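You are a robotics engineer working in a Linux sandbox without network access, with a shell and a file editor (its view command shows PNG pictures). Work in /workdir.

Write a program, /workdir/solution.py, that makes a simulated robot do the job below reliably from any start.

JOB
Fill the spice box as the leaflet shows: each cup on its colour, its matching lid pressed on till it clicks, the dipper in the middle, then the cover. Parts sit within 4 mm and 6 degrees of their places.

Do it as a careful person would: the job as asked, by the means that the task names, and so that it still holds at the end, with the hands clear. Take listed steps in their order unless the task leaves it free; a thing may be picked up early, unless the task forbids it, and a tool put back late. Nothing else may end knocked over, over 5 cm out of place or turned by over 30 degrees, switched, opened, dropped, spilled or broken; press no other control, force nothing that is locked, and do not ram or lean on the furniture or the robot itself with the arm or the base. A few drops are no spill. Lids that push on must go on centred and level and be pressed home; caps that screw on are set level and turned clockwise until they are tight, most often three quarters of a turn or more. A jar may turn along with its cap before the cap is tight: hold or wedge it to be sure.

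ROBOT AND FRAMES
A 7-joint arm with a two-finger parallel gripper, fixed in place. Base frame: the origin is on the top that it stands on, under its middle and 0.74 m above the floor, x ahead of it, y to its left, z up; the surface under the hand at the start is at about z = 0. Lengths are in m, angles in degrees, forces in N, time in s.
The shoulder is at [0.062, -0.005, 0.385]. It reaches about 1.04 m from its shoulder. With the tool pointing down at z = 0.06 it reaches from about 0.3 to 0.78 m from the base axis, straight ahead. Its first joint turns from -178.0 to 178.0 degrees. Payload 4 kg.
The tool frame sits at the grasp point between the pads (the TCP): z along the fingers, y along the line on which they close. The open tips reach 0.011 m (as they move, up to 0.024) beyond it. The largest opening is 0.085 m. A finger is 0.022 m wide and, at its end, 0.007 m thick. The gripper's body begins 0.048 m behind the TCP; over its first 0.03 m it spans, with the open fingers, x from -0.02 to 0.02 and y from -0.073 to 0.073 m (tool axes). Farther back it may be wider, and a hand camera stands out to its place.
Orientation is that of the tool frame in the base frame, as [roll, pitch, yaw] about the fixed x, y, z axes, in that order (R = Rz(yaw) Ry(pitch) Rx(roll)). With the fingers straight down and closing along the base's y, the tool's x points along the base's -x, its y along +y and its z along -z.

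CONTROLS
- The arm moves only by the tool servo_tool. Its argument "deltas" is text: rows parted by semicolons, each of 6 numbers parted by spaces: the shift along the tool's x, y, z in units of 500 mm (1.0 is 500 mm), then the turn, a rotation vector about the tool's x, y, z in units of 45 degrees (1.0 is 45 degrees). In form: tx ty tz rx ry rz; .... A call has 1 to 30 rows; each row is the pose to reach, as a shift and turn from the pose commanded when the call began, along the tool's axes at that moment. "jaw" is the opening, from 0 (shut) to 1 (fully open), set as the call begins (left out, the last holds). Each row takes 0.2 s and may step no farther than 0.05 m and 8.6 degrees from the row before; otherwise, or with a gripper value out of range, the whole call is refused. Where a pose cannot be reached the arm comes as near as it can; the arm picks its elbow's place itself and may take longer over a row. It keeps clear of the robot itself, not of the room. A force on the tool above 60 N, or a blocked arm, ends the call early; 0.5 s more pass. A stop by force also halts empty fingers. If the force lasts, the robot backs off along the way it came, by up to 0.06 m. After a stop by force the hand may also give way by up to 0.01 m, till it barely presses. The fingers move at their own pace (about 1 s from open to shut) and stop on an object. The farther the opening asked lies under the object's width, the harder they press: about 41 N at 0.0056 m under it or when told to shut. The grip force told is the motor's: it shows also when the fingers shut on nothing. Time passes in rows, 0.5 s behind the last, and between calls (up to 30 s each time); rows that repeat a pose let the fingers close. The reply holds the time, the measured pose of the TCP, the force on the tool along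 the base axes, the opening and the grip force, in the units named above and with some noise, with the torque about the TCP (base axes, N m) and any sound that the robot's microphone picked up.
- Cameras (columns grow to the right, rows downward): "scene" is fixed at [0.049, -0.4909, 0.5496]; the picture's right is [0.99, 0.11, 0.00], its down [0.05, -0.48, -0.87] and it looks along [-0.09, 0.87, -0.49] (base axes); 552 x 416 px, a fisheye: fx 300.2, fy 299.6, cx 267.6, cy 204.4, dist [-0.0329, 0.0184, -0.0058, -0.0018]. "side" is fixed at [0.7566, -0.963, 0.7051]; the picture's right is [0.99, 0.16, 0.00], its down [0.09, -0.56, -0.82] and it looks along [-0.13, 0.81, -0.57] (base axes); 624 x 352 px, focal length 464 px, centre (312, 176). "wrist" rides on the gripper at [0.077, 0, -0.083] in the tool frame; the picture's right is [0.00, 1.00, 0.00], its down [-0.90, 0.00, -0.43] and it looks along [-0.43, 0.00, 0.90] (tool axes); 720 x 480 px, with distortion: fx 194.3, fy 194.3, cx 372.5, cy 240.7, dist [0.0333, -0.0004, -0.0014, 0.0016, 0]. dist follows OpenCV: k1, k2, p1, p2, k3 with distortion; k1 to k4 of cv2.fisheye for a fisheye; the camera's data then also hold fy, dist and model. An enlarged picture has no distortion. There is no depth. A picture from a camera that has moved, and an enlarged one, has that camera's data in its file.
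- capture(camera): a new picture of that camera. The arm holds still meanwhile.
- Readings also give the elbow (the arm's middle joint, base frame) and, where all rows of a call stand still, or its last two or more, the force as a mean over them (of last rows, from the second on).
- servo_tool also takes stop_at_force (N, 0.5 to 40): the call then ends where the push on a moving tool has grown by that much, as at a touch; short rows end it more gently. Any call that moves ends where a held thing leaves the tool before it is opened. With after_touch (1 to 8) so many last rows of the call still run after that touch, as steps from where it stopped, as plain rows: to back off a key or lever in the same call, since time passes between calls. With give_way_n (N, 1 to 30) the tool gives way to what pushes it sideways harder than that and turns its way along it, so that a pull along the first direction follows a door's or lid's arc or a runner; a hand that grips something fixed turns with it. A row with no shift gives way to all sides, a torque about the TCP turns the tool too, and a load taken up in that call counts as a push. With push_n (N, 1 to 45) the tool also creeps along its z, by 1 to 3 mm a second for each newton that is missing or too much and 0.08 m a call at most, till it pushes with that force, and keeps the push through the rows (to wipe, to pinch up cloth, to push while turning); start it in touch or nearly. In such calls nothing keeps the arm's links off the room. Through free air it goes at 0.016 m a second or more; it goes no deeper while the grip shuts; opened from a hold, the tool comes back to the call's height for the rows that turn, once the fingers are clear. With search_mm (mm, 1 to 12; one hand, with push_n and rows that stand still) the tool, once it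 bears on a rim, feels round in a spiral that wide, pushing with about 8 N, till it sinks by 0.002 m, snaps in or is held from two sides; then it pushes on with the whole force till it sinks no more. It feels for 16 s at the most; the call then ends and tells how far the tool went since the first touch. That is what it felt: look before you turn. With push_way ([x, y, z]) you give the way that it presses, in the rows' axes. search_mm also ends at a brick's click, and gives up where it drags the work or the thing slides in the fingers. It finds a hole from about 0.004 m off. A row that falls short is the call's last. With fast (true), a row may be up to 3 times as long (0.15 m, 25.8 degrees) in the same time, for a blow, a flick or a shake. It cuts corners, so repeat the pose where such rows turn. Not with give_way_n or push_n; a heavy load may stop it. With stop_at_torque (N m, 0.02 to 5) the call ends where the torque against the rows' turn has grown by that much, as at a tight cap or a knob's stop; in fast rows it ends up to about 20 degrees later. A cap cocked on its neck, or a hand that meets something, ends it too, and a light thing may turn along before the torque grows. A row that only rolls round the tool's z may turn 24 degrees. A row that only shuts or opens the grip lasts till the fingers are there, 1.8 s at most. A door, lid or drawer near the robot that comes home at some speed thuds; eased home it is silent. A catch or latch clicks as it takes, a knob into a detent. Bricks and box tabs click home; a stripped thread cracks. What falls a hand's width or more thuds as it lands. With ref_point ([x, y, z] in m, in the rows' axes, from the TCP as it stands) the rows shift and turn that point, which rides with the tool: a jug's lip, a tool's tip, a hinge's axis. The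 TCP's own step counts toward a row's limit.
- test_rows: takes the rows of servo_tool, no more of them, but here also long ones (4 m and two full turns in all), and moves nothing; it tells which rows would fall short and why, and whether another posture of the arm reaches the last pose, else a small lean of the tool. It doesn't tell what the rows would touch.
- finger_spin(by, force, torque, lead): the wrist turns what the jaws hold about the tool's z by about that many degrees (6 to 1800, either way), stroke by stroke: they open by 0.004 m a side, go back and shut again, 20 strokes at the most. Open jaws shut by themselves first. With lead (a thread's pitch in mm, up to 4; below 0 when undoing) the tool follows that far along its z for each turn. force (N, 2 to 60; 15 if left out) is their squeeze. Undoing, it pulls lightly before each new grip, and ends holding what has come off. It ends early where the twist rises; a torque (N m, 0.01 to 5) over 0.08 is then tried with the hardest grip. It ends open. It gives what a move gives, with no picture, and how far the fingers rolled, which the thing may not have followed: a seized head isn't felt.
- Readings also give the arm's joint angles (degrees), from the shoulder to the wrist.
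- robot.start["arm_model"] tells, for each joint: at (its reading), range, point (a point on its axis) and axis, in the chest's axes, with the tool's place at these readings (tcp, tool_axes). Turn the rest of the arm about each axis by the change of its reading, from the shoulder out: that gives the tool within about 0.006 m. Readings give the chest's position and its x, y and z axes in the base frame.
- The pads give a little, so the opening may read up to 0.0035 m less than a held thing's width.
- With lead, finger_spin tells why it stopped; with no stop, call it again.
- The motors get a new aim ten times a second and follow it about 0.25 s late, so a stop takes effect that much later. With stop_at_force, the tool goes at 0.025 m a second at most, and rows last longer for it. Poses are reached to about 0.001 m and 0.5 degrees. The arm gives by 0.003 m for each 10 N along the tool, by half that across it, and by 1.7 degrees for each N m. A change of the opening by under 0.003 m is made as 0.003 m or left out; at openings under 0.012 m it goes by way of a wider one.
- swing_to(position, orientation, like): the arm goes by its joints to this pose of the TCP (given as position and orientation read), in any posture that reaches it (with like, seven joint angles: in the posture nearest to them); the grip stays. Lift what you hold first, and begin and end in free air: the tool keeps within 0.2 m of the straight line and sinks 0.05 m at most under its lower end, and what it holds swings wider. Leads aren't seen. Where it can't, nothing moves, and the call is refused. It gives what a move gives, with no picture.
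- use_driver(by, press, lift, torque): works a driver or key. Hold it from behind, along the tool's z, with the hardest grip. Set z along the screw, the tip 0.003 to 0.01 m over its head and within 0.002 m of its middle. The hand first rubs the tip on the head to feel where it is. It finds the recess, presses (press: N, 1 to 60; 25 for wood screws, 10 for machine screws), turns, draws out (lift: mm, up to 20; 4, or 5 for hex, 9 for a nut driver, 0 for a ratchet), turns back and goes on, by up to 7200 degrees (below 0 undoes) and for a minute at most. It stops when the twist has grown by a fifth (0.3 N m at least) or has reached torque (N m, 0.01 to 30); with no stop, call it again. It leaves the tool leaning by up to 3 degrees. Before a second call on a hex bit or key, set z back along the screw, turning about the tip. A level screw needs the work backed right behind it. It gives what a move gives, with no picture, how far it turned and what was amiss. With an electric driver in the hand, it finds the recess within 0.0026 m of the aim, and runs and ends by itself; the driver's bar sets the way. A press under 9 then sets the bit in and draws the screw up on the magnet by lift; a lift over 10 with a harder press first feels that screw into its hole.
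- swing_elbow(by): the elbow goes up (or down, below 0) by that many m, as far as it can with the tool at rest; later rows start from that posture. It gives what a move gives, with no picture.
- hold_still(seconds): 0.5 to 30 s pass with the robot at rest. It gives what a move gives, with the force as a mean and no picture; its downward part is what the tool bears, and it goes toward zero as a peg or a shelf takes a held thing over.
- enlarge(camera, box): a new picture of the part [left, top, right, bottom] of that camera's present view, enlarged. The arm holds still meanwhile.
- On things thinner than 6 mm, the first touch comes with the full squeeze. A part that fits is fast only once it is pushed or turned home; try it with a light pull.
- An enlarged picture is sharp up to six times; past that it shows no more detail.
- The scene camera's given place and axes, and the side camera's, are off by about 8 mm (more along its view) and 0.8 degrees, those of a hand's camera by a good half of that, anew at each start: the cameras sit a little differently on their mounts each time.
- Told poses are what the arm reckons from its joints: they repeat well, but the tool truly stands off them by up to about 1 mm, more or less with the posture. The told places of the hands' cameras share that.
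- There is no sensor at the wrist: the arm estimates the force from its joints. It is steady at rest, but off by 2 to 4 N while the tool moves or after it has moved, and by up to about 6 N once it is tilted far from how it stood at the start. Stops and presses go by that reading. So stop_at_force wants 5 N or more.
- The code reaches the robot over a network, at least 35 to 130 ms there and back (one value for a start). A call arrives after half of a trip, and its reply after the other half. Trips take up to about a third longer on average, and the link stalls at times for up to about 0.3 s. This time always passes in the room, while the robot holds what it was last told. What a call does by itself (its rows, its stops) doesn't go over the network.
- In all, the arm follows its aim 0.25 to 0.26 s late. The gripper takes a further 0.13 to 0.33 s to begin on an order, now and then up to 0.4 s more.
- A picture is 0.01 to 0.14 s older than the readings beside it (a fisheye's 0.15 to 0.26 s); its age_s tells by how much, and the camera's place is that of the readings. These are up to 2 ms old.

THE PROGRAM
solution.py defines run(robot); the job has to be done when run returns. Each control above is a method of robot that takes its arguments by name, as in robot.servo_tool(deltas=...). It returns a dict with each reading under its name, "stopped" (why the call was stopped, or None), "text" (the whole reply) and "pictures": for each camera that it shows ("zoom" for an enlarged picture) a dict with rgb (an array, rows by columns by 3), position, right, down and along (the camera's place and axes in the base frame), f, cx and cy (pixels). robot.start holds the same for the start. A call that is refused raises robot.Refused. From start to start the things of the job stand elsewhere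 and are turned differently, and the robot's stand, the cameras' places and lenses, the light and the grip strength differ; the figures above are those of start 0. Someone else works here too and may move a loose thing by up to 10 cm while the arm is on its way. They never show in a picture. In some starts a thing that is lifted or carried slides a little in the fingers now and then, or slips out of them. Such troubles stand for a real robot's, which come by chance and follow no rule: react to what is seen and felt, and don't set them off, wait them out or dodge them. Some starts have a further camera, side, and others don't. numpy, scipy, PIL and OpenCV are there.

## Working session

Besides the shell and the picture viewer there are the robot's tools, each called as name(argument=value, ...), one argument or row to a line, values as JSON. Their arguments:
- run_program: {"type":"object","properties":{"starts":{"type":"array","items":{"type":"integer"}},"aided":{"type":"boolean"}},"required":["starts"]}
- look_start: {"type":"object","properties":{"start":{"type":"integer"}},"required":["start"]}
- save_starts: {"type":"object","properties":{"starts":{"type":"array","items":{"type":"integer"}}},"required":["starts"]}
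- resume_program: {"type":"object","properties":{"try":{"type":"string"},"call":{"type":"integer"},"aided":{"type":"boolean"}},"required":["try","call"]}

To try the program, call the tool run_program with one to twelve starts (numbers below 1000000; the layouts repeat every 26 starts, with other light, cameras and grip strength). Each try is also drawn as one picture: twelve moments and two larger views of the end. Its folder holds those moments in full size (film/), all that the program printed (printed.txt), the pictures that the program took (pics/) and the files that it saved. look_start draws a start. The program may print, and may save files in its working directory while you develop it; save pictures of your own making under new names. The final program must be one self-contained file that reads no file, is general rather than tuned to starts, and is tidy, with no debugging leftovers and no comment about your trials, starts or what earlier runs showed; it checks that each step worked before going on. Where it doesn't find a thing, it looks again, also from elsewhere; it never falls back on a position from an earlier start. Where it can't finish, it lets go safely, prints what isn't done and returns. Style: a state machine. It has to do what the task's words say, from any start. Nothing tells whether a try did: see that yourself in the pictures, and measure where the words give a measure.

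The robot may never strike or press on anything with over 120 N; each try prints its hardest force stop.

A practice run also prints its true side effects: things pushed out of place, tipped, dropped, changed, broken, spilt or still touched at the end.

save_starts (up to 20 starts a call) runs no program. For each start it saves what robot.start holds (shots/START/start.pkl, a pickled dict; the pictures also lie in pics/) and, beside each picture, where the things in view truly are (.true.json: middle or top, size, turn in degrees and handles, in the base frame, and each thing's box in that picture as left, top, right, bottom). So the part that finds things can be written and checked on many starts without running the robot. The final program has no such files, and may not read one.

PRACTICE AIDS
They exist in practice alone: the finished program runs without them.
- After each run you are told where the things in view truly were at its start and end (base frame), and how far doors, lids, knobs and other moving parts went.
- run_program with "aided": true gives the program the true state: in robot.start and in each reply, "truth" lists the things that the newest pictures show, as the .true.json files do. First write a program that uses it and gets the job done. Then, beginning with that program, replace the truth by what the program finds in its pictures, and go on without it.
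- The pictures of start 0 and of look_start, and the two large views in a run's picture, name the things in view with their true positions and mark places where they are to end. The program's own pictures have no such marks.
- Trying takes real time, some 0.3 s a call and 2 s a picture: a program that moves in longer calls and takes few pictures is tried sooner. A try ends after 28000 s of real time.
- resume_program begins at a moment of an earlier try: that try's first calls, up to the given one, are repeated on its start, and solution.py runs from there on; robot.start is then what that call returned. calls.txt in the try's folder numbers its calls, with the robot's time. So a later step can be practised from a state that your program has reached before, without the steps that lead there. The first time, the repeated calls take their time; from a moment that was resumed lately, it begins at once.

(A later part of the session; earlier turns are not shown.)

```bash
cd /workdir; cat src/a_base.py src/b_arm.py
```

```text
"""Fill the spice box: five cups, five lids, the dipper and the cover, in that order.

All that is known of the room comes from the hand camera. Each thing is found by fitting a model
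of its edges to enlarged pictures, and is measured anew before it is gripped, while it is held and
after it is let go. A state machine (class Job) takes the steps one by one and checks each.

Lengths are in m and angles in degrees unless said otherwise. A pose is a 4 x 4 matrix. A thing's
own frame has its origin in the middle of its foot and its z along its axis.
"""
import itertools
from contextlib import suppress
from dataclasses import dataclass
from functools import cached_property

import cv2
import numpy as np
from scipy.ndimage import maximum_filter
from scipy.optimize import least_squares, linear_sum_assignment
from scipy.spatial.transform import Rotation

UP = np.array([0.0, 0.0, 1.0])


# ---------------------------------------------------------------------------------------------
# Poses
# ---------------------------------------------------------------------------------------------

def norm(v, keepdims=False):
    return np.sqrt(np.sum(np.square(v), axis=-1, keepdims=keepdims))


def unit(v):
    return v / np.maximum(norm(v, keepdims=True), 1e-12)


def wrap(angle):
    return (angle + 180.0) % 360.0 - 180.0


def heading(angle):
    """The level unit vector(s) at this bearing."""
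    angle = np.radians(angle)
    return np.stack([np.cos(angle), np.sin(angle), np.zeros_like(angle)], axis=-1)


def bearing(v):
    return np.degrees(np.arctan2(v[..., 1], v[..., 0]))


def angle_between(a, b):
    return np.degrees(np.arccos(np.clip(np.sum(unit(a) * unit(b), axis=-1), -1.0, 1.0)))


def frame(origin=(0.0, 0.0, 0.0), axes=np.eye(3)):
    """The pose(s) with this origin and these axes (as columns)."""
    origin = np.asarray(origin, float)
    pose = np.zeros(np.broadcast_shapes(origin.shape[:-1], axes.shape[:-2]) + (4, 4))
    pose[..., :3, :3], pose[..., :3, 3], pose[..., 3, 3] = axes, origin, 1.0
    return pose


def turn(vector):
    """The pose(s) turned by this rotation vector, in degrees."""
    vector = np.array(vector, float)
    axes = Rotation.from_rotvec(vector.reshape(-1, 3), degrees=True).as_matrix()
    return frame(axes=axes.reshape(vector.shape[:-1] + (3, 3)))


def spin(angle):
    return turn(np.multiply.outer(angle, UP))


def pitch(angle):
    return turn(np.multiply.outer(angle, [0.0, 1.0, 0.0]))


def turn_of(pose):
    """The rotation vector of a pose, in degrees."""
    return Rotation.from_matrix(pose[..., :3, :3]).as_rotvec(degrees=True)


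def origin(pose):
    return pose[..., :3, 3]


def axis(pose):
    return pose[..., :3, 2]


def tilt(pose):
    return angle_between(axis(pose), UP)


def inverse(pose):
    return np.linalg.inv(pose)


def shifted(pose, by):
    return frame(origin(pose) + by, pose[..., :3, :3])


def raised(pose, by):
    return shifted(pose, np.multiply.outer(by, UP))


def carry(pose, points):
    """Points given in the frame of the pose(s), in the frame that the pose is given in."""
    return points @ np.swapaxes(pose[..., :3, :3], -1, -2) + origin(pose)[..., None, :]


def swing(start, end):
    """The rotation vector that takes one direction to another by the shortest way."""
    return unit(np.cross(start, end)) * angle_between(start, end)[..., None]


def twinned(pose, like):
    """The pose of a round thing, spun about its axis so as to lie nearest to another."""
    return frame(origin(pose), (turn(swing(axis(like), axis(pose))) @ like)[:3, :3])


def grid(*ranges):
    return np.array(list(itertools.product(*ranges)), float)


def around(reach, step):
    """Even steps from -reach to reach, zero among them."""
    count = int(round(reach / step))
    return np.arange(-count, count + 1) * step


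# ---------------------------------------------------------------------------------------------
# The arm and the hand
# ---------------------------------------------------------------------------------------------

SHOULDER = np.array([0.06, 0.0, 0.385])
UPPER_ARM, FOREARM, HAND_LENGTH = 0.421, 0.314, 0.31
WRIST_SPAN = (0.252, 0.724)       # from the shoulder to the wrist, a little inside the joints' ranges
MAX_TWIST, MAX_BEND, MAX_LEAN = 160.0, 112.0, 58.0
FULL_OPENING = 0.085
GIVE = 0.0003                     # the arm gives by this much for each N along the tool
FINGERS_DOWN = turn([180.0, 0.0, 0.0])


def hand_pose(position, yaw, lean=0.0):
    """The tool with its camera toward yaw and its fingers leaning that way by lean."""
    return shifted(spin(yaw) @ FINGERS_DOWN @ pitch(lean), position)


def wrist_of(tool):
    return origin(tool) - HAND_LENGTH * axis(tool) - SHOULDER


def yaw_and_lean(tool):
    """Split the tool's attitude into a yaw and a lean (a rotation vector in the yawed frame)."""
    lean = swing(-UP, axis(tool))
    yaw = bearing((turn(-lean) @ tool)[..., :3, 0])
    return yaw, np.einsum('...ij,...j->...i', spin(-yaw)[..., :3, :3], lean)


def twist_of(tool):
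    """How far the camera's side of the hand is turned from facing away from the robot."""
    return wrap(yaw_and_lean(tool)[0] - bearing(wrist_of(tool)))


def arm_slack(tool):
    """By how much the arm reaches the pose(s), in m; 1 degree counts as 2 mm. Below 0 it doesn't."""
    wrist = wrist_of(tool)
    span = norm(wrist)
    at_wrist = np.arccos(np.clip((FOREARM ** 2 + span ** 2 - UPPER_ARM ** 2) / (2 * FOREARM * span), -1, 1))
    slope = np.arcsin(wrist[..., 2] / span) - at_wrist
    forearm = heading(bearing(wrist)) * np.cos(slope)[..., None] + np.multiply.outer(np.sin(slope), UP)
    return np.minimum.reduce([span - WRIST_SPAN[0], WRIST_SPAN[1] - span,
                              0.002 * (MAX_BEND - angle_between(forearm, axis(tool)))])


def fingertip(opening):
    """How far the tips reach beyond the TCP: they swing on links as the jaws close."""
    return np.sqrt(0.0572 ** 2 - (opening / 2 - 0.005) ** 2) - 0.0325


def hand_blocks(opening):
    """The fingers and the palm as convex blocks in the tool frame: (half width, outline in y, z)."""
    pad, tip = opening / 2, fingertip(opening)
    finger = [(0.011, [(pad, tip), (pad + 0.007, tip), (pad + 0.007, tip - 0.038), (pad, tip - 0.038)]),
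              (0.008, [(pad + 0.007, tip - 0.008), (pad + 0.012, tip - 0.018), (pad + 0.016, tip - 0.04),
                       (pad + 0.007, tip - 0.04)]),
              (0.0195, [(pad + 0.002, tip - 0.046), (pad + 0.016, tip - 0.043), (pad + 0.03, tip - 0.054),
                        (0.052 + pad / 2, -0.062), (0.04, -0.1), (0.006, -0.07)])]
    blocks = [(half, np.array(outline) * [side, 1]) for half, outline in finger for side in (-1, 1)]
    return blocks + [(0.03, np.array([(-0.035, -0.06), (0.035, -0.06), (0.035, -0.07), (-0.035, -0.07)]))]


def hand_points(opening):
    """Points on the skin of the hand, its cameras and the wrist, in the tool frame."""
    points = []
    for half, outline in hand_blocks(opening):
        for a, b in zip(outline, np.roll(outline, -1, axis=0)):
            edge = np.linspace(a, b, 1 + int(norm(b - a) / 0.012), endpoint=False)
            points += [(x, y, z) for y, z in edge for x in (-half, 0.0, half)]
    points += list(grid([0.055, 0.08, 0.105], [-0.03, 0.0, 0.03], [-0.07, -0.12]))
    points += list(grid([0.085], [-0.05, 0.0, 0.05], [-0.15, -0.2]))
    points += [0.048 * heading(a) - z * UP for a in range(0, 360, 45) for z in (0.1, 0.16, 0.23, 0.31)]
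    return np.array(points)


class Trouble(Exception):
    """A step did not work."""


class Arm:
    """Moves the tool through poses in the base frame and keeps the latest readings."""

    STEP, TURN, ROWS = 0.045, 8.0, 20

    def __init__(self, robot):
        self.robot, self.reply, self.heard = robot, robot.start, ''
        self.aim = self.pose

    @property
    def pose(self):
        axes = Rotation.from_euler('xyz', self.reply['orientation'], degrees=True).as_matrix()
        return frame(self.reply['position'], axes)

    @property
    def opening(self):
        return self.reply['opening']

    @property
    def joints(self):
        return self.reply['joint angles']

    @property
    def twist(self):
        """The twist of the hand; near half a turn, the wrist joints tell which way round it got there."""
        twist, joints = twist_of(self.aim), self.joints
        if abs(twist) > 135 and twist * (joints[6] + joints[4] * np.cos(np.radians(joints[5]))) < 0:
            twist -= np.sign(twist) * 360
        return twist

    def _send(self, poses, **options):
        steps = inverse(self.aim) @ np.array(poses)
        rows = np.hstack([origin(steps) / 0.5, turn_of(steps) / 45.0])
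        deltas = '; '.join(' '.join(f'{value:.6f}' for value in row) for row in rows)
        self.reply = self.robot.servo_tool(deltas=deltas, **options)
        self.heard += ' '.join(line for line in self.reply['text'].splitlines() if line.startswith('heard'))
        self.aim = self.pose if self.reply['stopped'] else poses[-1]
        return not self.reply['stopped']

    def follow(self, path, step=STEP, opening=None, **options):
        """Go through these poses on straight lines, a step a row. False if the move was stopped."""
        poses, last = [], self.aim
        for goal in path:
            way = inverse(last) @ goal
            count = int(max(norm(origin(way)) / step, norm(turn_of(way)) / self.TURN)) + 1
            poses += [last @ shifted(turn(part * turn_of(way)), part * origin(way))
                      for part in np.arange(1, count + 1) / count]
            last = goal
        poses.append(last)
        if opening is not None:
            options['jaw'] = float(min(opening / FULL_OPENING, 1.0))
        calls = np.array_split(np.array(poses), (len(poses) - 1) // self.ROWS + 1)
        return all(self._send(rows, **options) for rows in calls)

    def go(self, *path, step=STEP, opening=None):
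        """Move through free air, and make up for a small miss."""
        for way in (path, path[-1:]):
            if not self.follow(way, step, opening):
                raise Trouble(f'the arm was stopped on its way ({self.reply["stopped"]})')
            miss = inverse(self.aim) @ self.pose
            size = max(norm(origin(miss)) / 0.002, norm(turn_of(miss)) / 1.5)
            if size < 1:
                self.aim = self.aim @ shifted(turn(turn_of(miss) / 3), origin(miss) / 3)
                return
            self.aim = self.pose
            if size > 5:
                break
        if size > 2:
            raise Trouble('the arm fell short of its goal')

    def raise_elbow(self):
        self.reply = self.robot.swing_elbow(by=0.4)

    def repose(self, joints):
        """Take the posture nearest to these joint angles; the tool ends where it is."""
        self.reply = self.robot.swing_to(position=self.reply['position'], orientation=self.reply['orientation'],
                                         like=[float(angle) for angle in joints])
        self.aim = self.pose

    def feel(self, goal, force, step=0.002):
        """Move slowly toward the goal. True if the push grew by that force on the way."""
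        return not self.follow([goal], step, stop_at_force=force)

    def feel_round(self, force, reach):
        """Bear down with that force, and feel round in a spiral for a way to sink."""
        self._send([self.aim] * 2, push_n=force, search_mm=1000 * reach, push_way=list(-self.aim[2, :3]))
        self.aim = self.pose

    def grips(self, width):
        """Whether the jaws rest on something of this width."""
        return max(width - 0.004, 0.001) < self.opening < width + 0.0025

    def jaws(self, opening):
        """Drive the fingers to this opening and wait till they rest."""
        self._send([self.aim], jaw=float(np.clip(opening / FULL_OPENING, 0.0, 1.0)))
```

```bash
cd /workdir; cat src/c_eye.py src/d_shape.py
```

```text
# ---------------------------------------------------------------------------------------------
# The hand camera
# ---------------------------------------------------------------------------------------------

def sample(image, pixels):
    """The image's values at these pixels (an array of any shape, by 2); 0 outside it."""
    flat = np.ascontiguousarray(pixels, np.float32).reshape(-1, 2)
    padded = np.vstack([flat, np.zeros((1024 - len(flat) % 1024, 2), np.float32)]).reshape(-1, 1024, 2)
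    values = cv2.remap(image, padded, None, cv2.INTER_LINEAR, borderMode=cv2.BORDER_CONSTANT)
    return values.reshape((-1,) + image.shape[2:])[:len(flat)].reshape(pixels.shape[:-1] + image.shape[2:])


class Shot:
    """An enlarged picture, which has no distortion, and where it was taken from."""

    def __init__(self, eye, picture, tool, opening, covers=()):
        self.eye, self.picture, self.tool, self.opening, self.covers = eye, picture, tool, opening, list(covers)
        self.rgb, self.f, self.centre = picture['rgb'], picture['f'], np.array([picture['cx'], picture['cy']])
        self.novelty, self._fields, self._line_fields = np.ones(self.rgb.shape[:2], np.float32), {}, {}

    def without(self, things):
        """The same picture, but for where these things cover it."""
        bodies = [carry(thing.pose, body) for thing in things for body in thing.shape.bodies]
        return Shot(self.eye, self.picture, self.tool, self.opening, self.covers + bodies)

    def besides(self, things):
        """The same picture, but for the edges that these things account for."""
        shot, known = self.without([]), np.zeros_like(self.edges)
        for thing in things:
            pixels, normals, shows = (part[0] for part in thing.shape.project(thing.pose[None], self))
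            apart = norm(pixels - np.roll(pixels, 1, 0), keepdims=True)
            dash = 0.6 * np.minimum(apart, np.roll(apart, -1, 0)) * normals[:, ::-1] * [1, -1]
            for index in np.flatnonzero((shows > 0.1) & (norm(pixels) < 1500) & (norm(dash) < 100)):
                (x, y), ends = normals[index].tolist(), np.rint(pixels[index] + [dash[index], -dash[index]])
                cv2.line(known, *ends.astype(int).tolist(), (x * x - y * y, 2 * x * y),
                         1 + int(0.004 * self.scale(thing.middle)))
        shot.novelty = np.clip(1.7 - 2 * np.sum(known * unit(self.edges), -1), 0.0, 1.0)
        return shot

    @property
    def pose(self):
        return self.tool @ self.eye.mount

    def pixels(self, points, pose=None):
        pose = self.pose if pose is None else pose
        seen = (points - origin(pose)) @ pose[:3, :3]
        return seen[..., :2] / np.maximum(seen[..., 2:], 1e-3) * self.f + self.centre

    def rays(self, pixels):
        flat = (np.asarray(pixels, float) - self.centre) / self.f
        return unit(np.concatenate([flat, np.ones_like(flat[..., :1])], axis=-1) @ self.pose[:3, :3].T)

    def scale(self, point):
        """Pixels a metre at this point."""
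        return self.f / max((point - origin(self.pose)) @ axis(self.pose), 0.02)

    def frames(self, points):
        pixels = self.pixels(points)
        return np.all((pixels >= 0) & (pixels < self.rgb.shape[1::-1]), axis=-1)

    def shows(self, points):
        return self.frames(points) & (sample(self.clear, self.pixels(points)) > 0.99)

    @cached_property
    def clear(self):
        """1 where the picture is not covered by the hand or by other things."""
        mask = np.ones(self.rgb.shape[:2], np.uint8)
        blocks = hand_blocks(self.opening) + [(0.022, grid([-0.2, 0.2], [-0.04, -0.08]))]
        hand = [carry(self.tool, np.array([(x, y, z) for y, z in outline for x in (-half, half)]))
                for half, outline in blocks]
        for body in hand + self.covers:
            if np.all((body - origin(self.pose)) @ axis(self.pose) > 0.005):
                cv2.fillConvexPoly(mask, cv2.convexHull(self.pixels(body).astype(np.int32)), 0)
        margin = int(self.f * (0.008 if self.eye.calibrated else 0.045))
        mask = cv2.erode(mask, np.ones((2 * margin + 1,) * 2, np.uint8))
        mask[:3], mask[-3:], mask[:, :3], mask[:, -3:] = 0, 0, 0, 0
        return mask.astype(np.float32)

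    @cached_property
    def smooth(self):
        """The picture with its grain smoothed and its shadows brightened."""
        return cv2.GaussianBlur(np.sqrt(255.0 * (self.rgb.astype(np.float32) + 8.0)), (0, 0), 1.0)

    @cached_property
    def slopes(self):
        """For each pixel, the squared slope of colour, and its direction as a doubled angle (cos, sin) times that."""
        dx, dy = (cv2.Sobel(self.smooth, cv2.CV_32F, *order, scale=1 / 8) for order in ((1, 0), (0, 1)))
        xx, yy, xy = (dx * dx).sum(-1), (dy * dy).sum(-1), (dx * dy).sum(-1)
        return xx + yy, np.dstack([xx - yy, 2 * xy])

    @cached_property
    def edges(self):
        """For each pixel, an edge's direction as a doubled angle, faded where it is faint."""
        steep, way = self.slopes
        return way * (self.clear * self.novelty / (steep + self.faint ** 2))[..., None]

    @cached_property
    def lines(self):
        """The edges thinned to lines, in one layer for each of twelve directions."""
        steep, way = self.slopes
        angle = np.arctan2(way[..., 1], way[..., 0]) / 2
        pixels, across = np.dstack(np.indices(steep.shape)[::-1]), np.dstack([np.cos(angle), np.sin(angle)])
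        crest = steep >= np.maximum(sample(steep, pixels + across), sample(steep, pixels - across))
        strength = crest * self.clear * self.novelty * steep / (steep + (1.8 * self.faint) ** 2)
        return [strength * np.clip(np.cos(2 * angle - k * np.pi / 6) / 0.3 - 2, 0.0, 1.0) for k in range(12)]

    @cached_property
    def faint(self):
        """The slope of colour, a pixel, from which on an edge counts."""
        slope = norm(np.diff(self.smooth[::4], axis=1))
        return float(1.2 + 2.0 * np.median(slope))

    @cached_property
    def brightness(self):
        return np.percentile(self.rgb[::4, ::4].max(-1), 70)

    def tints(self, points):
        """The colours at these points: red and blue against green, and brightness, all as logarithms."""
        red, green, blue = np.moveaxis(np.log(sample(self.rgb, self.pixels(points)) + 10.0), -1, 0)
        bright = np.maximum(np.maximum(red, green), blue) - np.log(self.brightness + 10.0)
        return np.stack([red - green, blue - green, bright], axis=-1)

    def edge_field(self, blur):
        """The edges spread over about that many pixels."""
        level = int(round(np.log2(max(blur, 0.7)) * 2))
        if level not in self._fields:
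            blur = 2 ** (level / 2)
            self._fields[level] = cv2.GaussianBlur(self.edges, (0, 0), blur) * float(np.hypot(1, blur / 1.6))
        return self._fields[level]

    def line_field(self, blur):
        """The layers of lines, each line widened by about that many pixels."""
        reach = max(int(round(0.8 * blur)), 1)
        if reach not in self._line_fields:
            brush = cv2.getStructuringElement(cv2.MORPH_ELLIPSE, (2 * reach + 1,) * 2)
            self._line_fields[reach] = np.array([cv2.GaussianBlur(cv2.dilate(layer, brush), (0, 0), reach / 2)
                                                 for layer in self.lines])
        return self._line_fields[reach]


class Eye:
    """The hand camera; mount is its pose in the tool frame."""

    def __init__(self, arm):
        self.arm, self.lens = arm, arm.robot.start['pictures']['wrist']
        axes = Rotation.from_matrix(np.column_stack([self.lens[way] for way in ('right', 'down', 'along')]))
        self.mount = self.told_mount = inverse(arm.pose) @ frame(self.lens['position'], axes.as_matrix())
        self.calibrated = False

    def enlarge(self, box):
        reply = self.arm.robot.enlarge(camera='wrist', box=[int(edge) for edge in box])
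        return Shot(self, reply['pictures']['zoom'], self.arm.pose, self.arm.opening)

    def look(self, point, radius):
        """A picture that holds the ball of this radius round the point."""
        seen = carry(inverse(self.arm.pose @ self.mount), point + radius * np.vstack([np.eye(3), -np.eye(3)]))
        flat = seen[:, :2] / np.maximum(seen[:, 2:], 0.02)
        flat *= 1 + self.lens['dist'][0] * np.minimum(norm(flat, keepdims=True), 2.0) ** 2
        pixels = flat * self.lens['f'] + [self.lens['cx'], self.lens['cy']]
        size = np.array(self.lens['rgb'].shape[1::-1])
        half = np.minimum(max(0.55 * np.ptp(pixels, axis=0).max(), size[0] / 12) * np.array([1.0, 0.85]), size / 2)
        middle = np.clip((pixels.min(0) + pixels.max(0)) / 2, half, size - half)
        return self.enlarge([*(middle - half), *(middle + half)])


# ---------------------------------------------------------------------------------------------
# The things' shapes, and fitting them to pictures
# ---------------------------------------------------------------------------------------------

BOARD_TOP, BOARD_HALF = 0.012, np.array([0.43, 0.14])
LEAFLET_FACE, LEAFLET_HALF = shifted(turn([60.0, 0.0, 0.0]), [0.0, -0.019, 0.134]), np.array([0.21, 0.15])
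BOX_FLOOR, SEAT_CIRCLE = 0.012, 0.062
SEAT_BEARINGS = np.array([18.0, 90.0, 162.0, 234.0, 306.0])
LID_ON_CUP = 0.035                # the height of a clicked lid's foot above the cup's
HANDLE_OFFSET = 0.013             # the dipper's handle stands this far along its x
COLOUR_NAMES = ('yellow', 'red', 'white', 'green', 'black')     # in the order of the seats
CREASE, PAINT, OUTLINE, INSIDE = range(4)


def circle(radius, height, rule, count, faces=1.0, at=(0.0, 0.0)):
    """Edge points as rows: place, direction, the normals of the two faces that meet there, rule.

    The rule tells when the edge shows: a crease when either face does, paint when the wall does,
    an outline when only one face does, and an edge inside a cup when one can look in.
    """
    out = heading(np.arange(count) * 360.0 / count)
    return np.column_stack([radius * out + [*at, height], np.cross(UP, out), out,
                            np.tile(faces * UP, (count, 1)), np.full(count, rule)])


def line(start, end, first, second, rule, count):
    places = np.linspace(start, end, count)
    rest = [*unit(np.subtract(end, start)), *first, *second, rule]
    return np.column_stack([places, np.tile(rest, (count, 1))])


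def panel(pose, half_x, half_y):
    """The four edges of a rectangle round the origin of the pose."""
    corners = carry(pose, np.array([(1, 1, 0), (-1, 1, 0), (-1, -1, 0), (1, -1, 0)]) * [half_x, half_y, 0.0])
    return np.vstack([line(a, b, axis(pose), UP, PAINT, 45) for a, b in zip(corners, np.roll(corners, 1, 0))])


def ramp(value):
    return np.clip(value / 0.1, 0.0, 1.0)


@dataclass(eq=False)
class Shape:
    edges: np.ndarray
    walls: np.ndarray             # (radius, height) of points on the outline of its round walls
    solids: list                  # cylinders that fill it: (radius, foot, top, shift along x)
    hub: float                    # the height of its plainest circle
    radius: float                 # of a ball round the hub that holds it
    round: bool = True            # whether a turn about its axis leaves it the same
    paint: np.ndarray = None      # points that bear its colour, with their normals

    @cached_property
    def bodies(self):
        """For each of its solids, points on the rims."""
        return [np.array([r * heading(a) + [x, 0.0, z] for z in (foot, top)
                          for a in np.arange(0, 360, 10 if r > 0.05 else 20)]) for r, foot, top, x in self.solids]

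    @cached_property
    def skin(self):
        return np.vstack(self.bodies)

    def middle(self, pose):
        return origin(pose) + self.hub * axis(pose)

    def outline(self, poses, eye, thin=1):
        """The edge points, their directions and how well they show from the eye, in own frames."""
        eye = np.einsum('nji,nj->ni', poses[:, :3, :3], eye - origin(poses)).astype(np.float32)
        edges, walls = self.edges[::thin].astype(np.float32), self.walls[::thin].astype(np.float32)
        places, first, second, rule = edges[:, :3], edges[:, 6:9], edges[:, 9:12], edges[:, 12]
        away = norm(eye, keepdims=True)
        a = (eye @ first.T - np.sum(places * first, 1)) / away
        b = (eye @ second.T - np.sum(places * second, 1)) / away
        shows = np.select([rule == CREASE, rule == PAINT, rule == OUTLINE],
                          [ramp(np.maximum(a, b)), ramp(a - 0.05), ramp(0.12 - a * np.sign(b))],
                          ramp(0.05 - a) * ramp(b - 0.45))
        aside = norm(eye[:, :2], keepdims=True)
        grazing = np.arccos(np.minimum(walls[:, 0] / np.maximum(aside, 1e-6), 1.0))
        angle = np.arctan2(eye[:, 1:2], eye[:, :1]) + grazing * walls[:, 2]
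        sides = np.stack([walls[:, 0] * np.cos(angle), walls[:, 0] * np.sin(angle), walls[:, 1] + 0 * angle], -1)
        return (np.concatenate([np.broadcast_to(places, (len(eye),) + places.shape), sides], 1),
                np.vstack([edges[:, 3:6], np.tile(UP.astype(np.float32), (len(walls), 1))]),
                np.hstack([shows, ramp((aside - walls[:, 0]) / away - 0.25)]))

    def project(self, poses, shot, thin=1):
        """Its edge points in the picture: pixels, unit normals and weights."""
        camera = shot.pose
        places, directions, shows = self.outline(poses, origin(camera), thin)
        into = (inverse(camera) @ poses).astype(np.float32)
        seen, along = carry(into, places), directions @ np.swapaxes(into[:, :3, :3], 1, 2)
        flat = seen[..., :2] / np.maximum(seen[..., 2:], 1e-3)
        along = along[..., :2] - flat * along[..., 2:]
        pixels = flat * shot.f + shot.centre.astype(np.float32)
        length = norm(along)
        normals = along[..., ::-1] * np.float32([1, -1]) / np.maximum(length, 1e-6)[..., None]
        return pixels, normals, shows * np.minimum(length, 1.0)


def wall(foot, top, count):
    """A round wall between two (radius, height)."""
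    return np.array([(*place, side) for side in (-1, 1) for place in np.linspace(foot, top, count)])


def handle_edges():
    """The edges of the dipper's handle, a flat upright bar. Its top end shines, and so counts for more."""
    edges = []
    for x, y in grid((-1, 1), (-1, 1)):
        corner = np.array([HANDLE_OFFSET + 0.0009 * x, 0.0038 * y, 0.0597])
        edges += [line(corner - 0.038 * UP, corner - 0.003 * UP, (x, 0, 0), (0, y, 0), OUTLINE, 13),
                  line(corner - [0.0, 0.0008 * y, 0.0], corner * [1, 0, 1], (x, 0, 0), UP, CREASE, 6),
                  line(corner - [0.0005 * x, 0.0, 0.0], corner - [0.0009 * x, 0.0, 0.0], (0, y, 0), UP, CREASE, 2)]
    return np.vstack(edges)


def disc(radius, height):
    """Points on a painted top, with their normals."""
    return np.array([[*(part * radius * heading(a) + height * UP), *UP] for part in (0.5, 1.0)
                     for a in range(0, 360, 30)])


CUP = Shape(np.vstack([circle(0.0246, 0.0417, CREASE, 72), circle(0.0243, 0.0317, INSIDE, 30),
                       circle(0.0252, 0.0277, PAINT, 48), circle(0.0252, 0.0148, PAINT, 48),
                       circle(0.025, 0.0008, CREASE, 30, -1)]),
            wall((0.025, 0.005), (0.025, 0.038), 9), [(0.025, 0.0, 0.042, 0.0)], hub=0.04, radius=0.045,
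            paint=np.vstack([disc(0.013, 0.0317), circle(0.025, 0.021, PAINT, 24)[:, [0, 1, 2, 6, 7, 8]]]))
LID = Shape(np.vstack([circle(0.0264, 0.0084, CREASE, 90), circle(0.0277, 0.0, CREASE, 30, -1),
                       circle(0.0078, 0.0236, OUTLINE, 36), circle(0.008, 0.0163, OUTLINE, 24, -1)]),
            wall((0.008, 0.018), (0.008, 0.022), 3), [(0.028, 0.0, 0.0095, 0.0), (0.008, 0.0095, 0.026, 0.0)],
            hub=0.009, radius=0.034, paint=disc(0.004, 0.026))
DIPPER = Shape(np.vstack([circle(0.014, 0.018, CREASE, 42), circle(0.0128, 0.018, CREASE, 21),
                          circle(0.0115, 0.002, INSIDE, 12), circle(0.0125, 0.0003, CREASE, 30, -1), handle_edges()]),
               wall((0.0127, 0.002), (0.0138, 0.016), 6),
               [(0.014, 0.0, 0.018, 0.0), (0.004, 0.018, 0.06, HANDLE_OFFSET)], hub=0.009, radius=0.054, round=False)
COVER = Shape(np.vstack([circle(0.1069, 0.0688, OUTLINE, 120), circle(0.107, 0.0, PAINT, 60),
                         circle(0.0125, 0.0985, CREASE, 36), circle(0.013, 0.085, PAINT, 18)]),
              wall((0.107, 0.01), (0.107, 0.06), 6), [(0.108, 0.0, 0.072, 0.0), (0.013, 0.072, 0.099, 0.0)],
              hub=0.07, radius=0.125)
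BOX = Shape(np.vstack([circle(radius, 0.024, CREASE, 33, at=SEAT_CIRCLE * heading(b)[:2])
                       for b in SEAT_BEARINGS for radius in (0.0272, 0.0288)]
                      + [circle(0.0259, 0.0124, INSIDE, 24, at=SEAT_CIRCLE * heading(b)[:2]) for b in SEAT_BEARINGS]
                      + [circle(radius, 0.0208, CREASE, 21) for radius in (0.0162, 0.0181)]
                      + [circle(radius, 0.0223, CREASE, 39) for radius in (0.0978, 0.1002)]
                      + [circle(0.107, 0.0, PAINT, 60), circle(0.1068, 0.0115, OUTLINE, 90)]),
            np.zeros((0, 3)), [(0.107, 0.0, 0.024, 0.0)], hub=0.024, radius=0.11, round=False)
BOARD = Shape(panel(frame([0.0, 0.0, BOARD_TOP]), *BOARD_HALF), np.zeros((0, 3)), [], hub=BOARD_TOP, radius=0.45,
              round=False)
LEAFLET = Shape(panel(LEAFLET_FACE, *LEAFLET_HALF), np.zeros((0, 3)), [], hub=0.13, radius=0.26, round=False)


def match(shape, poses, shots, blur):
    """For each pose, how well the shape's edges lie on those of the pictures, give or take blur."""
    total, weight = np.zeros(len(poses)), np.zeros(len(poses))
    for shot in shots:
        edge_field = shot.edge_field(blur * shot.scale(shape.middle(poses).mean(0)))
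        for part in np.array_split(np.arange(len(poses)), len(poses) // 1500 + 1):
            pixels, normals, shows = shape.project(poses[part], shot, thin=3 if blur > 0.001 else 2)
            found, (x, y) = sample(edge_field, pixels), np.moveaxis(normals, -1, 0)
            total[part] += np.sum(shows * (found[..., 0] * (x * x - y * y) + found[..., 1] * 2 * x * y), 1)
            weight[part] += np.sum(shows * (0.3 + 0.7 * sample(shot.clear, pixels)), 1)
    return total / (weight + 5.0)


def trace(shape, poses, shots, blur):
    """Like match, but it counts only sharp lines, and none twice. This holds up better amid clutter."""
    total, weight = np.zeros(len(poses)), np.zeros(len(poses))
    for shot in shots:
        field = shot.line_field(blur * shot.scale(shape.middle(poses).mean(0)))
        for part in np.array_split(np.arange(len(poses)), len(poses) // 1500 + 1):
            pixels, normals, shows = shape.project(poses[part], shot, thin=3 if blur > 0.001 else 1)
            layer = np.rint(np.arctan2(normals[..., 1], normals[..., 0]) * 12 / np.pi).astype(int) % 12
            x, y = (np.clip(pixels[..., k] + 0.5, 0, shot.rgb.shape[1 - k] - 1).astype(int) for k in (0, 1))
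            total[part] += np.sum(shows * field[layer, y, x], 1)
            weight[part] += np.sum(shows * (0.5 + 0.5 * shot.clear[y, x]), 1)
    return total / (weight + 5.0)


def nudged(shape, pose, steps):
    """The pose(s) shifted and turned about the shape's hub, by steps of six numbers in base axes."""
    axes = (turn(steps[..., 3:]) @ pose)[..., :3, :3]
    return frame(shape.middle(pose) + steps[..., :3] - shape.hub * axes[..., 2], axes)


def search(shape, seeds, shots, freedom, blur, measure=match, keep=12):
    """Breed the best of the seeds toward a better match. Each row of freedom is one way to vary."""
    chance, poses = np.random.default_rng(0), seeds
    for fine in (1.0, 1.0, 0.7, 0.5, 0.35):
        best = poses[np.argsort(-measure(shape, poses, shots, blur * fine))[:keep]]
        steps = chance.normal(size=(len(best), 25, len(freedom))) @ freedom * 0.7 * fine
        poses = np.concatenate([best, nudged(shape, best[:, None], steps).reshape(-1, 4, 4)])
    return poses[np.argmax(measure(shape, poses, shots, blur * 0.3))]


def find_edges(shape, pose, shot, reach):
    """Seek the picture's edge across each of the shape's, within reach: offsets, and their weights."""
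    pixels, normals, shows = (part[0] for part in shape.project(pose[None], shot))
    reach = max(reach * shot.scale(shape.middle(pose)), 1.5)
    across = np.linspace(-reach, reach, 21)
    probes = pixels[:, None] + across[:, None] * normals[:, None]
    aside = normals[:, None, ::-1] * [1, -1]
    slope, wrong = (norm(sample(shot.smooth, probes + way) - sample(shot.smooth, probes - way)) / 2
                    for way in (normals[:, None], aside))
    peak = (slope[:, 1:-1] >= slope[:, :-2]) & (slope[:, 1:-1] > slope[:, 2:])
    merit = peak * (np.sqrt(slope) * np.exp(-(across / reach) ** 2))[:, 1:-1]
    rows, best = np.arange(len(pixels)), merit.argmax(1) + 1
    before, here, after = (slope[rows, best + step] for step in (-1, 0, 1))
    offset = across[best] + (across[1] - across[0]) * np.clip(
        (after - before) / np.maximum(4 * here - 2 * before - 2 * after, 1e-6), -0.5, 0.5)
    sure = peak.any(1) * here ** 2 / (here ** 2 + 6 * wrong[rows, best] ** 2 + (0.6 * shot.faint) ** 2)
    found = pixels + offset[:, None] * normals
    return found, normals, shows * (sample(shot.clear, pixels) > 0.99), sure * sample(shot.novelty, found)


def refine(shape, pose, shots, freedom, reaches=(0.002, 0.0012, 0.0008, 0.0008)):
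    """Draw the pose onto the pictures' edges. Gives the pose and the share of its edges borne out."""
    for reach in reaches:
        trials = nudged(shape, pose, np.vstack([np.zeros(6), 0.1 * freedom]))
        misses, slopes, weights, borne, shown = [], [], [], 0.0, 0.0
        for shot in shots:
            found, normals, shows, sure = find_edges(shape, pose, shot, reach)
            scale = shot.scale(shape.middle(pose))
            miss = np.sum((shape.project(trials, shot)[0] - found) * normals, -1) / (0.4 + 0.0002 * scale)
            misses, slopes = misses + [miss[0]], slopes + [(miss[1:] - miss[0]).T / 0.1]
            weights.append(shows * sure)
            borne, shown = borne + np.sum(shows * sure * np.exp(-(miss[0] / 2.5) ** 2)), shown + shows.sum()
        miss, slope, weight = np.hstack(misses), np.vstack(slopes), np.hstack(weights)
        step = np.zeros(len(freedom))
        for _ in range(6):
            trust = slope.T * weight / (1 + (miss + slope @ step) ** 2)
            step = -np.linalg.solve(trust @ slope + np.eye(len(step)), trust @ miss)
        pose = nudged(shape, pose, step @ freedom)
    return pose, borne / (shown + 15.0)


def freedoms(shift=(1, 1, 1), turns=(1, 1, 1)):
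    """Ways for a pose to vary, along and about the base axes, in steps of 2 mm and 5 degrees."""
    ways = np.diag([*np.multiply(shift, 0.002), *np.multiply(turns, 5.0)])
    return ways[ways.any(1)]
```

```bash
cd /workdir; cat src/e_room.py
```

```text
# ---------------------------------------------------------------------------------------------
# The room, and moving in it
# ---------------------------------------------------------------------------------------------

ROBOT_PLATE = (np.array([0.018, 0.04, 0.0]), np.array([0.11, 0.18, 0.1]))   # its middle and half sizes
WALL_BEHIND_BOARD = 0.35          # from the board's middle line
UPRIGHT = 8.0                     # a thing that seems to lean less stands flat
FAR = 0.05                        # gaps are not measured beyond this


@dataclass(eq=False)
class Thing:
    name: str
    shape: Shape
    colour: int = None
    pose: np.ndarray = None       # None while it isn't known where it is
    lost_at: np.ndarray = None    # the point about which it went missing
    placed: bool = False
    clicked: bool = False
    tries: int = 0

    @property
    def middle(self):
        return self.shape.middle(self.pose)

    @property
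    def top(self):
        return carry(self.pose, self.shape.skin)[:, 2].max()

    def lose(self):
        self.lost_at, self.pose = self.middle, None


def beyond(*gaps):
    """The signed distance from a body, given the signed distances from its sides."""
    gaps = np.stack(gaps, axis=-1)
    return norm(np.maximum(gaps, 0.0)) + np.minimum(gaps.max(-1), 0.0)


def block_gap(points, middle, half):
    return beyond(*np.moveaxis(np.abs(points - middle) - half, -1, 0))


def cylinder_gap(points, radius, foot, top, shift):
    return beyond(np.hypot(points[..., 0] - shift, points[..., 1]) - radius,
                  np.abs(points[..., 2] - (foot + top) / 2) - (top - foot) / 2)


class Room:
    """What is known to stand where. The board's and the leaflet's y point away from the robot."""

    def __init__(self):
        self.board, self.leaflet = Thing('board', BOARD), Thing('leaflet', LEAFLET)
        self.box, self.cover = Thing('box', BOX), Thing('cover', COVER)
        self.cups = [Thing(f'{name} cup', CUP, colour) for colour, name in enumerate(COLOUR_NAMES)]
        self.lids = [Thing(f'{name} lid', LID, colour) for colour, name in enumerate(COLOUR_NAMES)]
        self.dipper = Thing('dipper', DIPPER)
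        self.parts = self.cups + self.lids + [self.dipper, self.cover]

    def known(self, but=None):
        return [thing for thing in [self.box] + self.parts if thing.pose is not None and thing is not but]

    def place_of(self, thing):
        """Where the leaflet wants the thing."""
        if thing.shape is LID:
            return raised(self.cups[thing.colour].pose, LID_ON_CUP)
        aside = SEAT_CIRCLE * heading(SEAT_BEARINGS[thing.colour]) if thing.shape is CUP else 0.0
        return self.box.pose @ frame(aside + BOX_FLOOR * UP)

    def in_place(self, thing):
        miss = inverse(self.place_of(thing)) @ thing.pose
        if thing.shape is LID:
            return thing.clicked and norm(origin(miss)) < 0.006
        return norm(origin(miss)) < 0.003 and (tilt(miss) if thing.shape.round else norm(turn_of(miss))) < 4.5

    def on_board(self, x, y):
        return origin(self.board.pose @ frame([x, y, 0.02]))

    def is_over_box(self, thing):
        return norm((thing.middle - self.box.middle)[:2]) < BOX.radius + thing.shape.solids[0][0] - 0.005

    def stands_flat(self, thing):
        return tilt(thing.pose) < UPRIGHT and any(abs(thing.pose[2, 3] - level) < 0.004
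                                                  for level in self.levels_at(thing.middle, thing.shape))

    def move_box(self, pose):
        """Note the box's new pose; what is in it has gone along."""
        change = pose @ inverse(self.box.pose)
        for thing in [self.box] + [part for part in self.parts if part.placed]:
            thing.pose = change @ thing.pose

    def levels_at(self, point, shape):
        """The heights that a thing of this shape may stand on about this point."""
        if norm((point - origin(self.box.pose))[:2]) < BOX.radius:
            return [BOARD_TOP + BOX_FLOOR + LID_ON_CUP * (shape is LID)]
        outside = np.max(np.abs(carry(inverse(self.board.pose), point[None])[0, :2]) - BOARD_HALF)
        return [level for level, likely in ((0.0, outside > 0.0), (BOARD_TOP, outside < 0.015)) if likely]

    def carrying_height(self, thing):
        """How high the thing's foot has to be to pass over the parts."""
        tops = [other.top for other in self.known(but=thing) if other is not self.cover]
        return max(tops) + (0.04 if thing is self.cover else 0.018)

    def fixed_gap(self, points):
        """How far points are from the robot's own base, the leaflet and the wall."""
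        gaps = [block_gap(points, *ROBOT_PLATE), cylinder_gap(points, 0.06, 0.0, 0.46, SHOULDER[0])]
        if self.board.pose is not None:
            gaps.append(WALL_BEHIND_BOARD - carry(inverse(self.board.pose), points)[:, 1])
        if self.leaflet.pose is not None:
            x, y, z = carry(inverse(self.leaflet.pose @ LEAFLET_FACE), points).T
            top = (LEAFLET_FACE @ [0.0, LEAFLET_HALF[1], 0.0, 1.0])[2]
            gaps.append(beyond(np.abs(x) - LEAFLET_HALF[0], z, points[:, 2] - top) - 0.006)
        return np.minimum.reduce(gaps)

    def gap(self, points, but=None):
        """How far points are from everything known, up to FAR."""
        flat = points.reshape(-1, 3)
        gap = np.minimum(np.minimum(self.fixed_gap(flat), flat[:, 2]), FAR)
        low = np.flatnonzero(flat[:, 2] < 0.12 + FAR)
        if self.board.pose is not None:
            local = carry(inverse(self.board.pose), flat[low])
            gap[low] = np.minimum(gap[low], block_gap(local, 0.0, [*BOARD_HALF, BOARD_TOP]))
        for thing in self.known(but):
            near = low[norm(flat[low] - thing.middle) < thing.shape.radius + FAR]
            local = carry(inverse(thing.pose), flat[near])
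            for solid in thing.shape.solids:
                gap[near] = np.minimum(gap[near], cylinder_gap(local, *solid))
        return gap.reshape(points.shape[:-1])

    def clearance(self, tools, points, but=None):
        """For each pose of the tool, the least gap of these points that ride with it."""
        return self.gap(carry(tools, points), but).min(-1)


def strain(tools):
    """A cost for poses that the arm holds with little to spare; endless where it can't."""
    slack, twist, lean = arm_slack(tools), np.abs(twist_of(tools)), angle_between(axis(tools), -UP)
    cost = (twist / 110.0) ** 2 + (lean / 22.0) ** 2 + 2 * np.exp(-slack / 0.012)
    return np.where((slack < 0) | (twist > MAX_TWIST) | (lean > MAX_LEAN), np.inf, cost)


def crowding(gap, least):
    """A cost for coming this close to something; endless under the least gap."""
    return np.where(gap < least, np.inf, 3 * np.exp(-np.maximum(gap - least, 0.0) / 0.007))


def travel(start, tools):
    """A cost for the way from one pose to others."""
    return norm(origin(tools) - origin(start)) + np.abs(twist_of(tools) - twist_of(start)) / 250.0


def sweep(start, twist, goal, lift):
    """Poses that lead round the robot's base from start to goal, higher by lift on the way."""
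    def coordinates(tool, twist):
        out = origin(tool) - SHOULDER
        twist += wrap(bearing(wrist_of(tool)) - bearing(out))
        return np.array([bearing(out), norm(out[:2]), tool[2, 3], twist, *yaw_and_lean(tool)[1]])

    a, b = coordinates(start, twist), coordinates(goal, twist_of(goal))
    change = b - a
    count = int(max((norm(origin(goal) - origin(start)) + 2 * lift) / 0.025, abs(change[0] + change[3]) / 7.0,
                    norm(change[4:]) / 7.0)) + 1
    part = np.arange(1, count + 1) / count
    way = a + np.outer(part, change)
    way[:, 2] += lift * np.minimum(1.0, 4 * np.minimum(part, 1 - part))
    places = heading(way[:, 0]) * way[:, 1:2] + np.outer(way[:, 2], UP) + SHOULDER * [1, 1, 0]
    path = shifted(spin(way[:, 0] + way[:, 3]) @ turn(way[:, 4:]) @ FINGERS_DOWN, places)
    wrist = wrist_of(path)
    span = np.clip(norm(wrist), *WRIST_SPAN)
    reach = np.sqrt(np.maximum(span ** 2 - wrist[:, 2] ** 2, 0.2 ** 2)) - norm(wrist[:, :2])
    return shifted(path, heading(bearing(wrist)) * reach[:, None])


def route(room, start, twist, goal, points, but=None):
    """The lowest sweep, or else the shortest detour, that keeps these points clear; failing that the clearest."""
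    def paths():
        for lift in (0.0, 0.03, 0.06, 0.1, 0.15):
            yield sweep(start, twist, goal, lift)
        direct = np.concatenate([[start], sweep(start, twist, goal, 0.0)])
        stations = direct[np.linspace(0, len(direct) - 1, 5).astype(int), None]
        stations = shifted(stations, grid(around(0.15, 0.075), around(0.15, 0.075), [0.0, 0.08, 0.2])).reshape(-1, 4, 4)
        cost = travel(start, stations) + travel(goal, stations) + strain(stations) / 50
        cost += crowding(room.clearance(stations, points, but), 0.02)
        for station in stations[np.argsort(cost)[:min(120, np.isfinite(cost).sum())]]:
            yield np.concatenate([sweep(start, twist, station, 0.0), sweep(station, twist_of(station), goal, 0.0)])

    enough = min(0.02, *room.clearance(np.array([start, goal]), points, but)) - 0.002
    clearest, widest = None, min(enough, 0.004)
    for path in paths():
        gap = room.clearance(path, points, but).min()
        if gap >= enough:
            return path
        if gap > widest:
            clearest, widest = path, gap
    if clearest is None:
        raise Trouble('there is no clear way')
    return clearest


def viewpoint(room, eye, start, point, distance, seen_from=(), along=None):
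    """A pose from which the camera looks down on the point (or one of these ways), unlike earlier ones."""
    twist, lean = grid(around(150, 15), np.arange(-20, 56, 6)).T
    tools = hand_pose(np.zeros(3), bearing(point - SHOULDER) + twist, lean)
    sight = tools[:, :3, :3] @ unit(axis(eye.mount) + UP)
    tools = shifted(tools, point - distance * sight - tools[:, :3, :3] @ origin(eye.mount))
    cost = strain(tools) + travel(start, tools)
    cost += (angle_between(sight, -UP) / 25 if along is None else angle_between(sight, along[:, None]).min(0) / 7) ** 2
    for other in seen_from:
        cost += 4 * np.exp(-(angle_between(sight, point - origin(other @ eye.mount)) / 15.0) ** 2)
        cost += 3 * np.exp(-(norm(turn_of(inverse(other) @ tools)) / 60.0) ** 2)
    cost += crowding(room.clearance(tools, hand_points(FULL_OPENING)), 0.025)
    line_of_sight = point - sight[:, None] * np.linspace(0.08, distance, 8)[:, None]
    cost += crowding(room.gap(line_of_sight).min(-1), -0.02)
    if np.isinf(cost.min()):
        raise Trouble('there is no place to look from')
    return tools[np.argmin(cost)]
```

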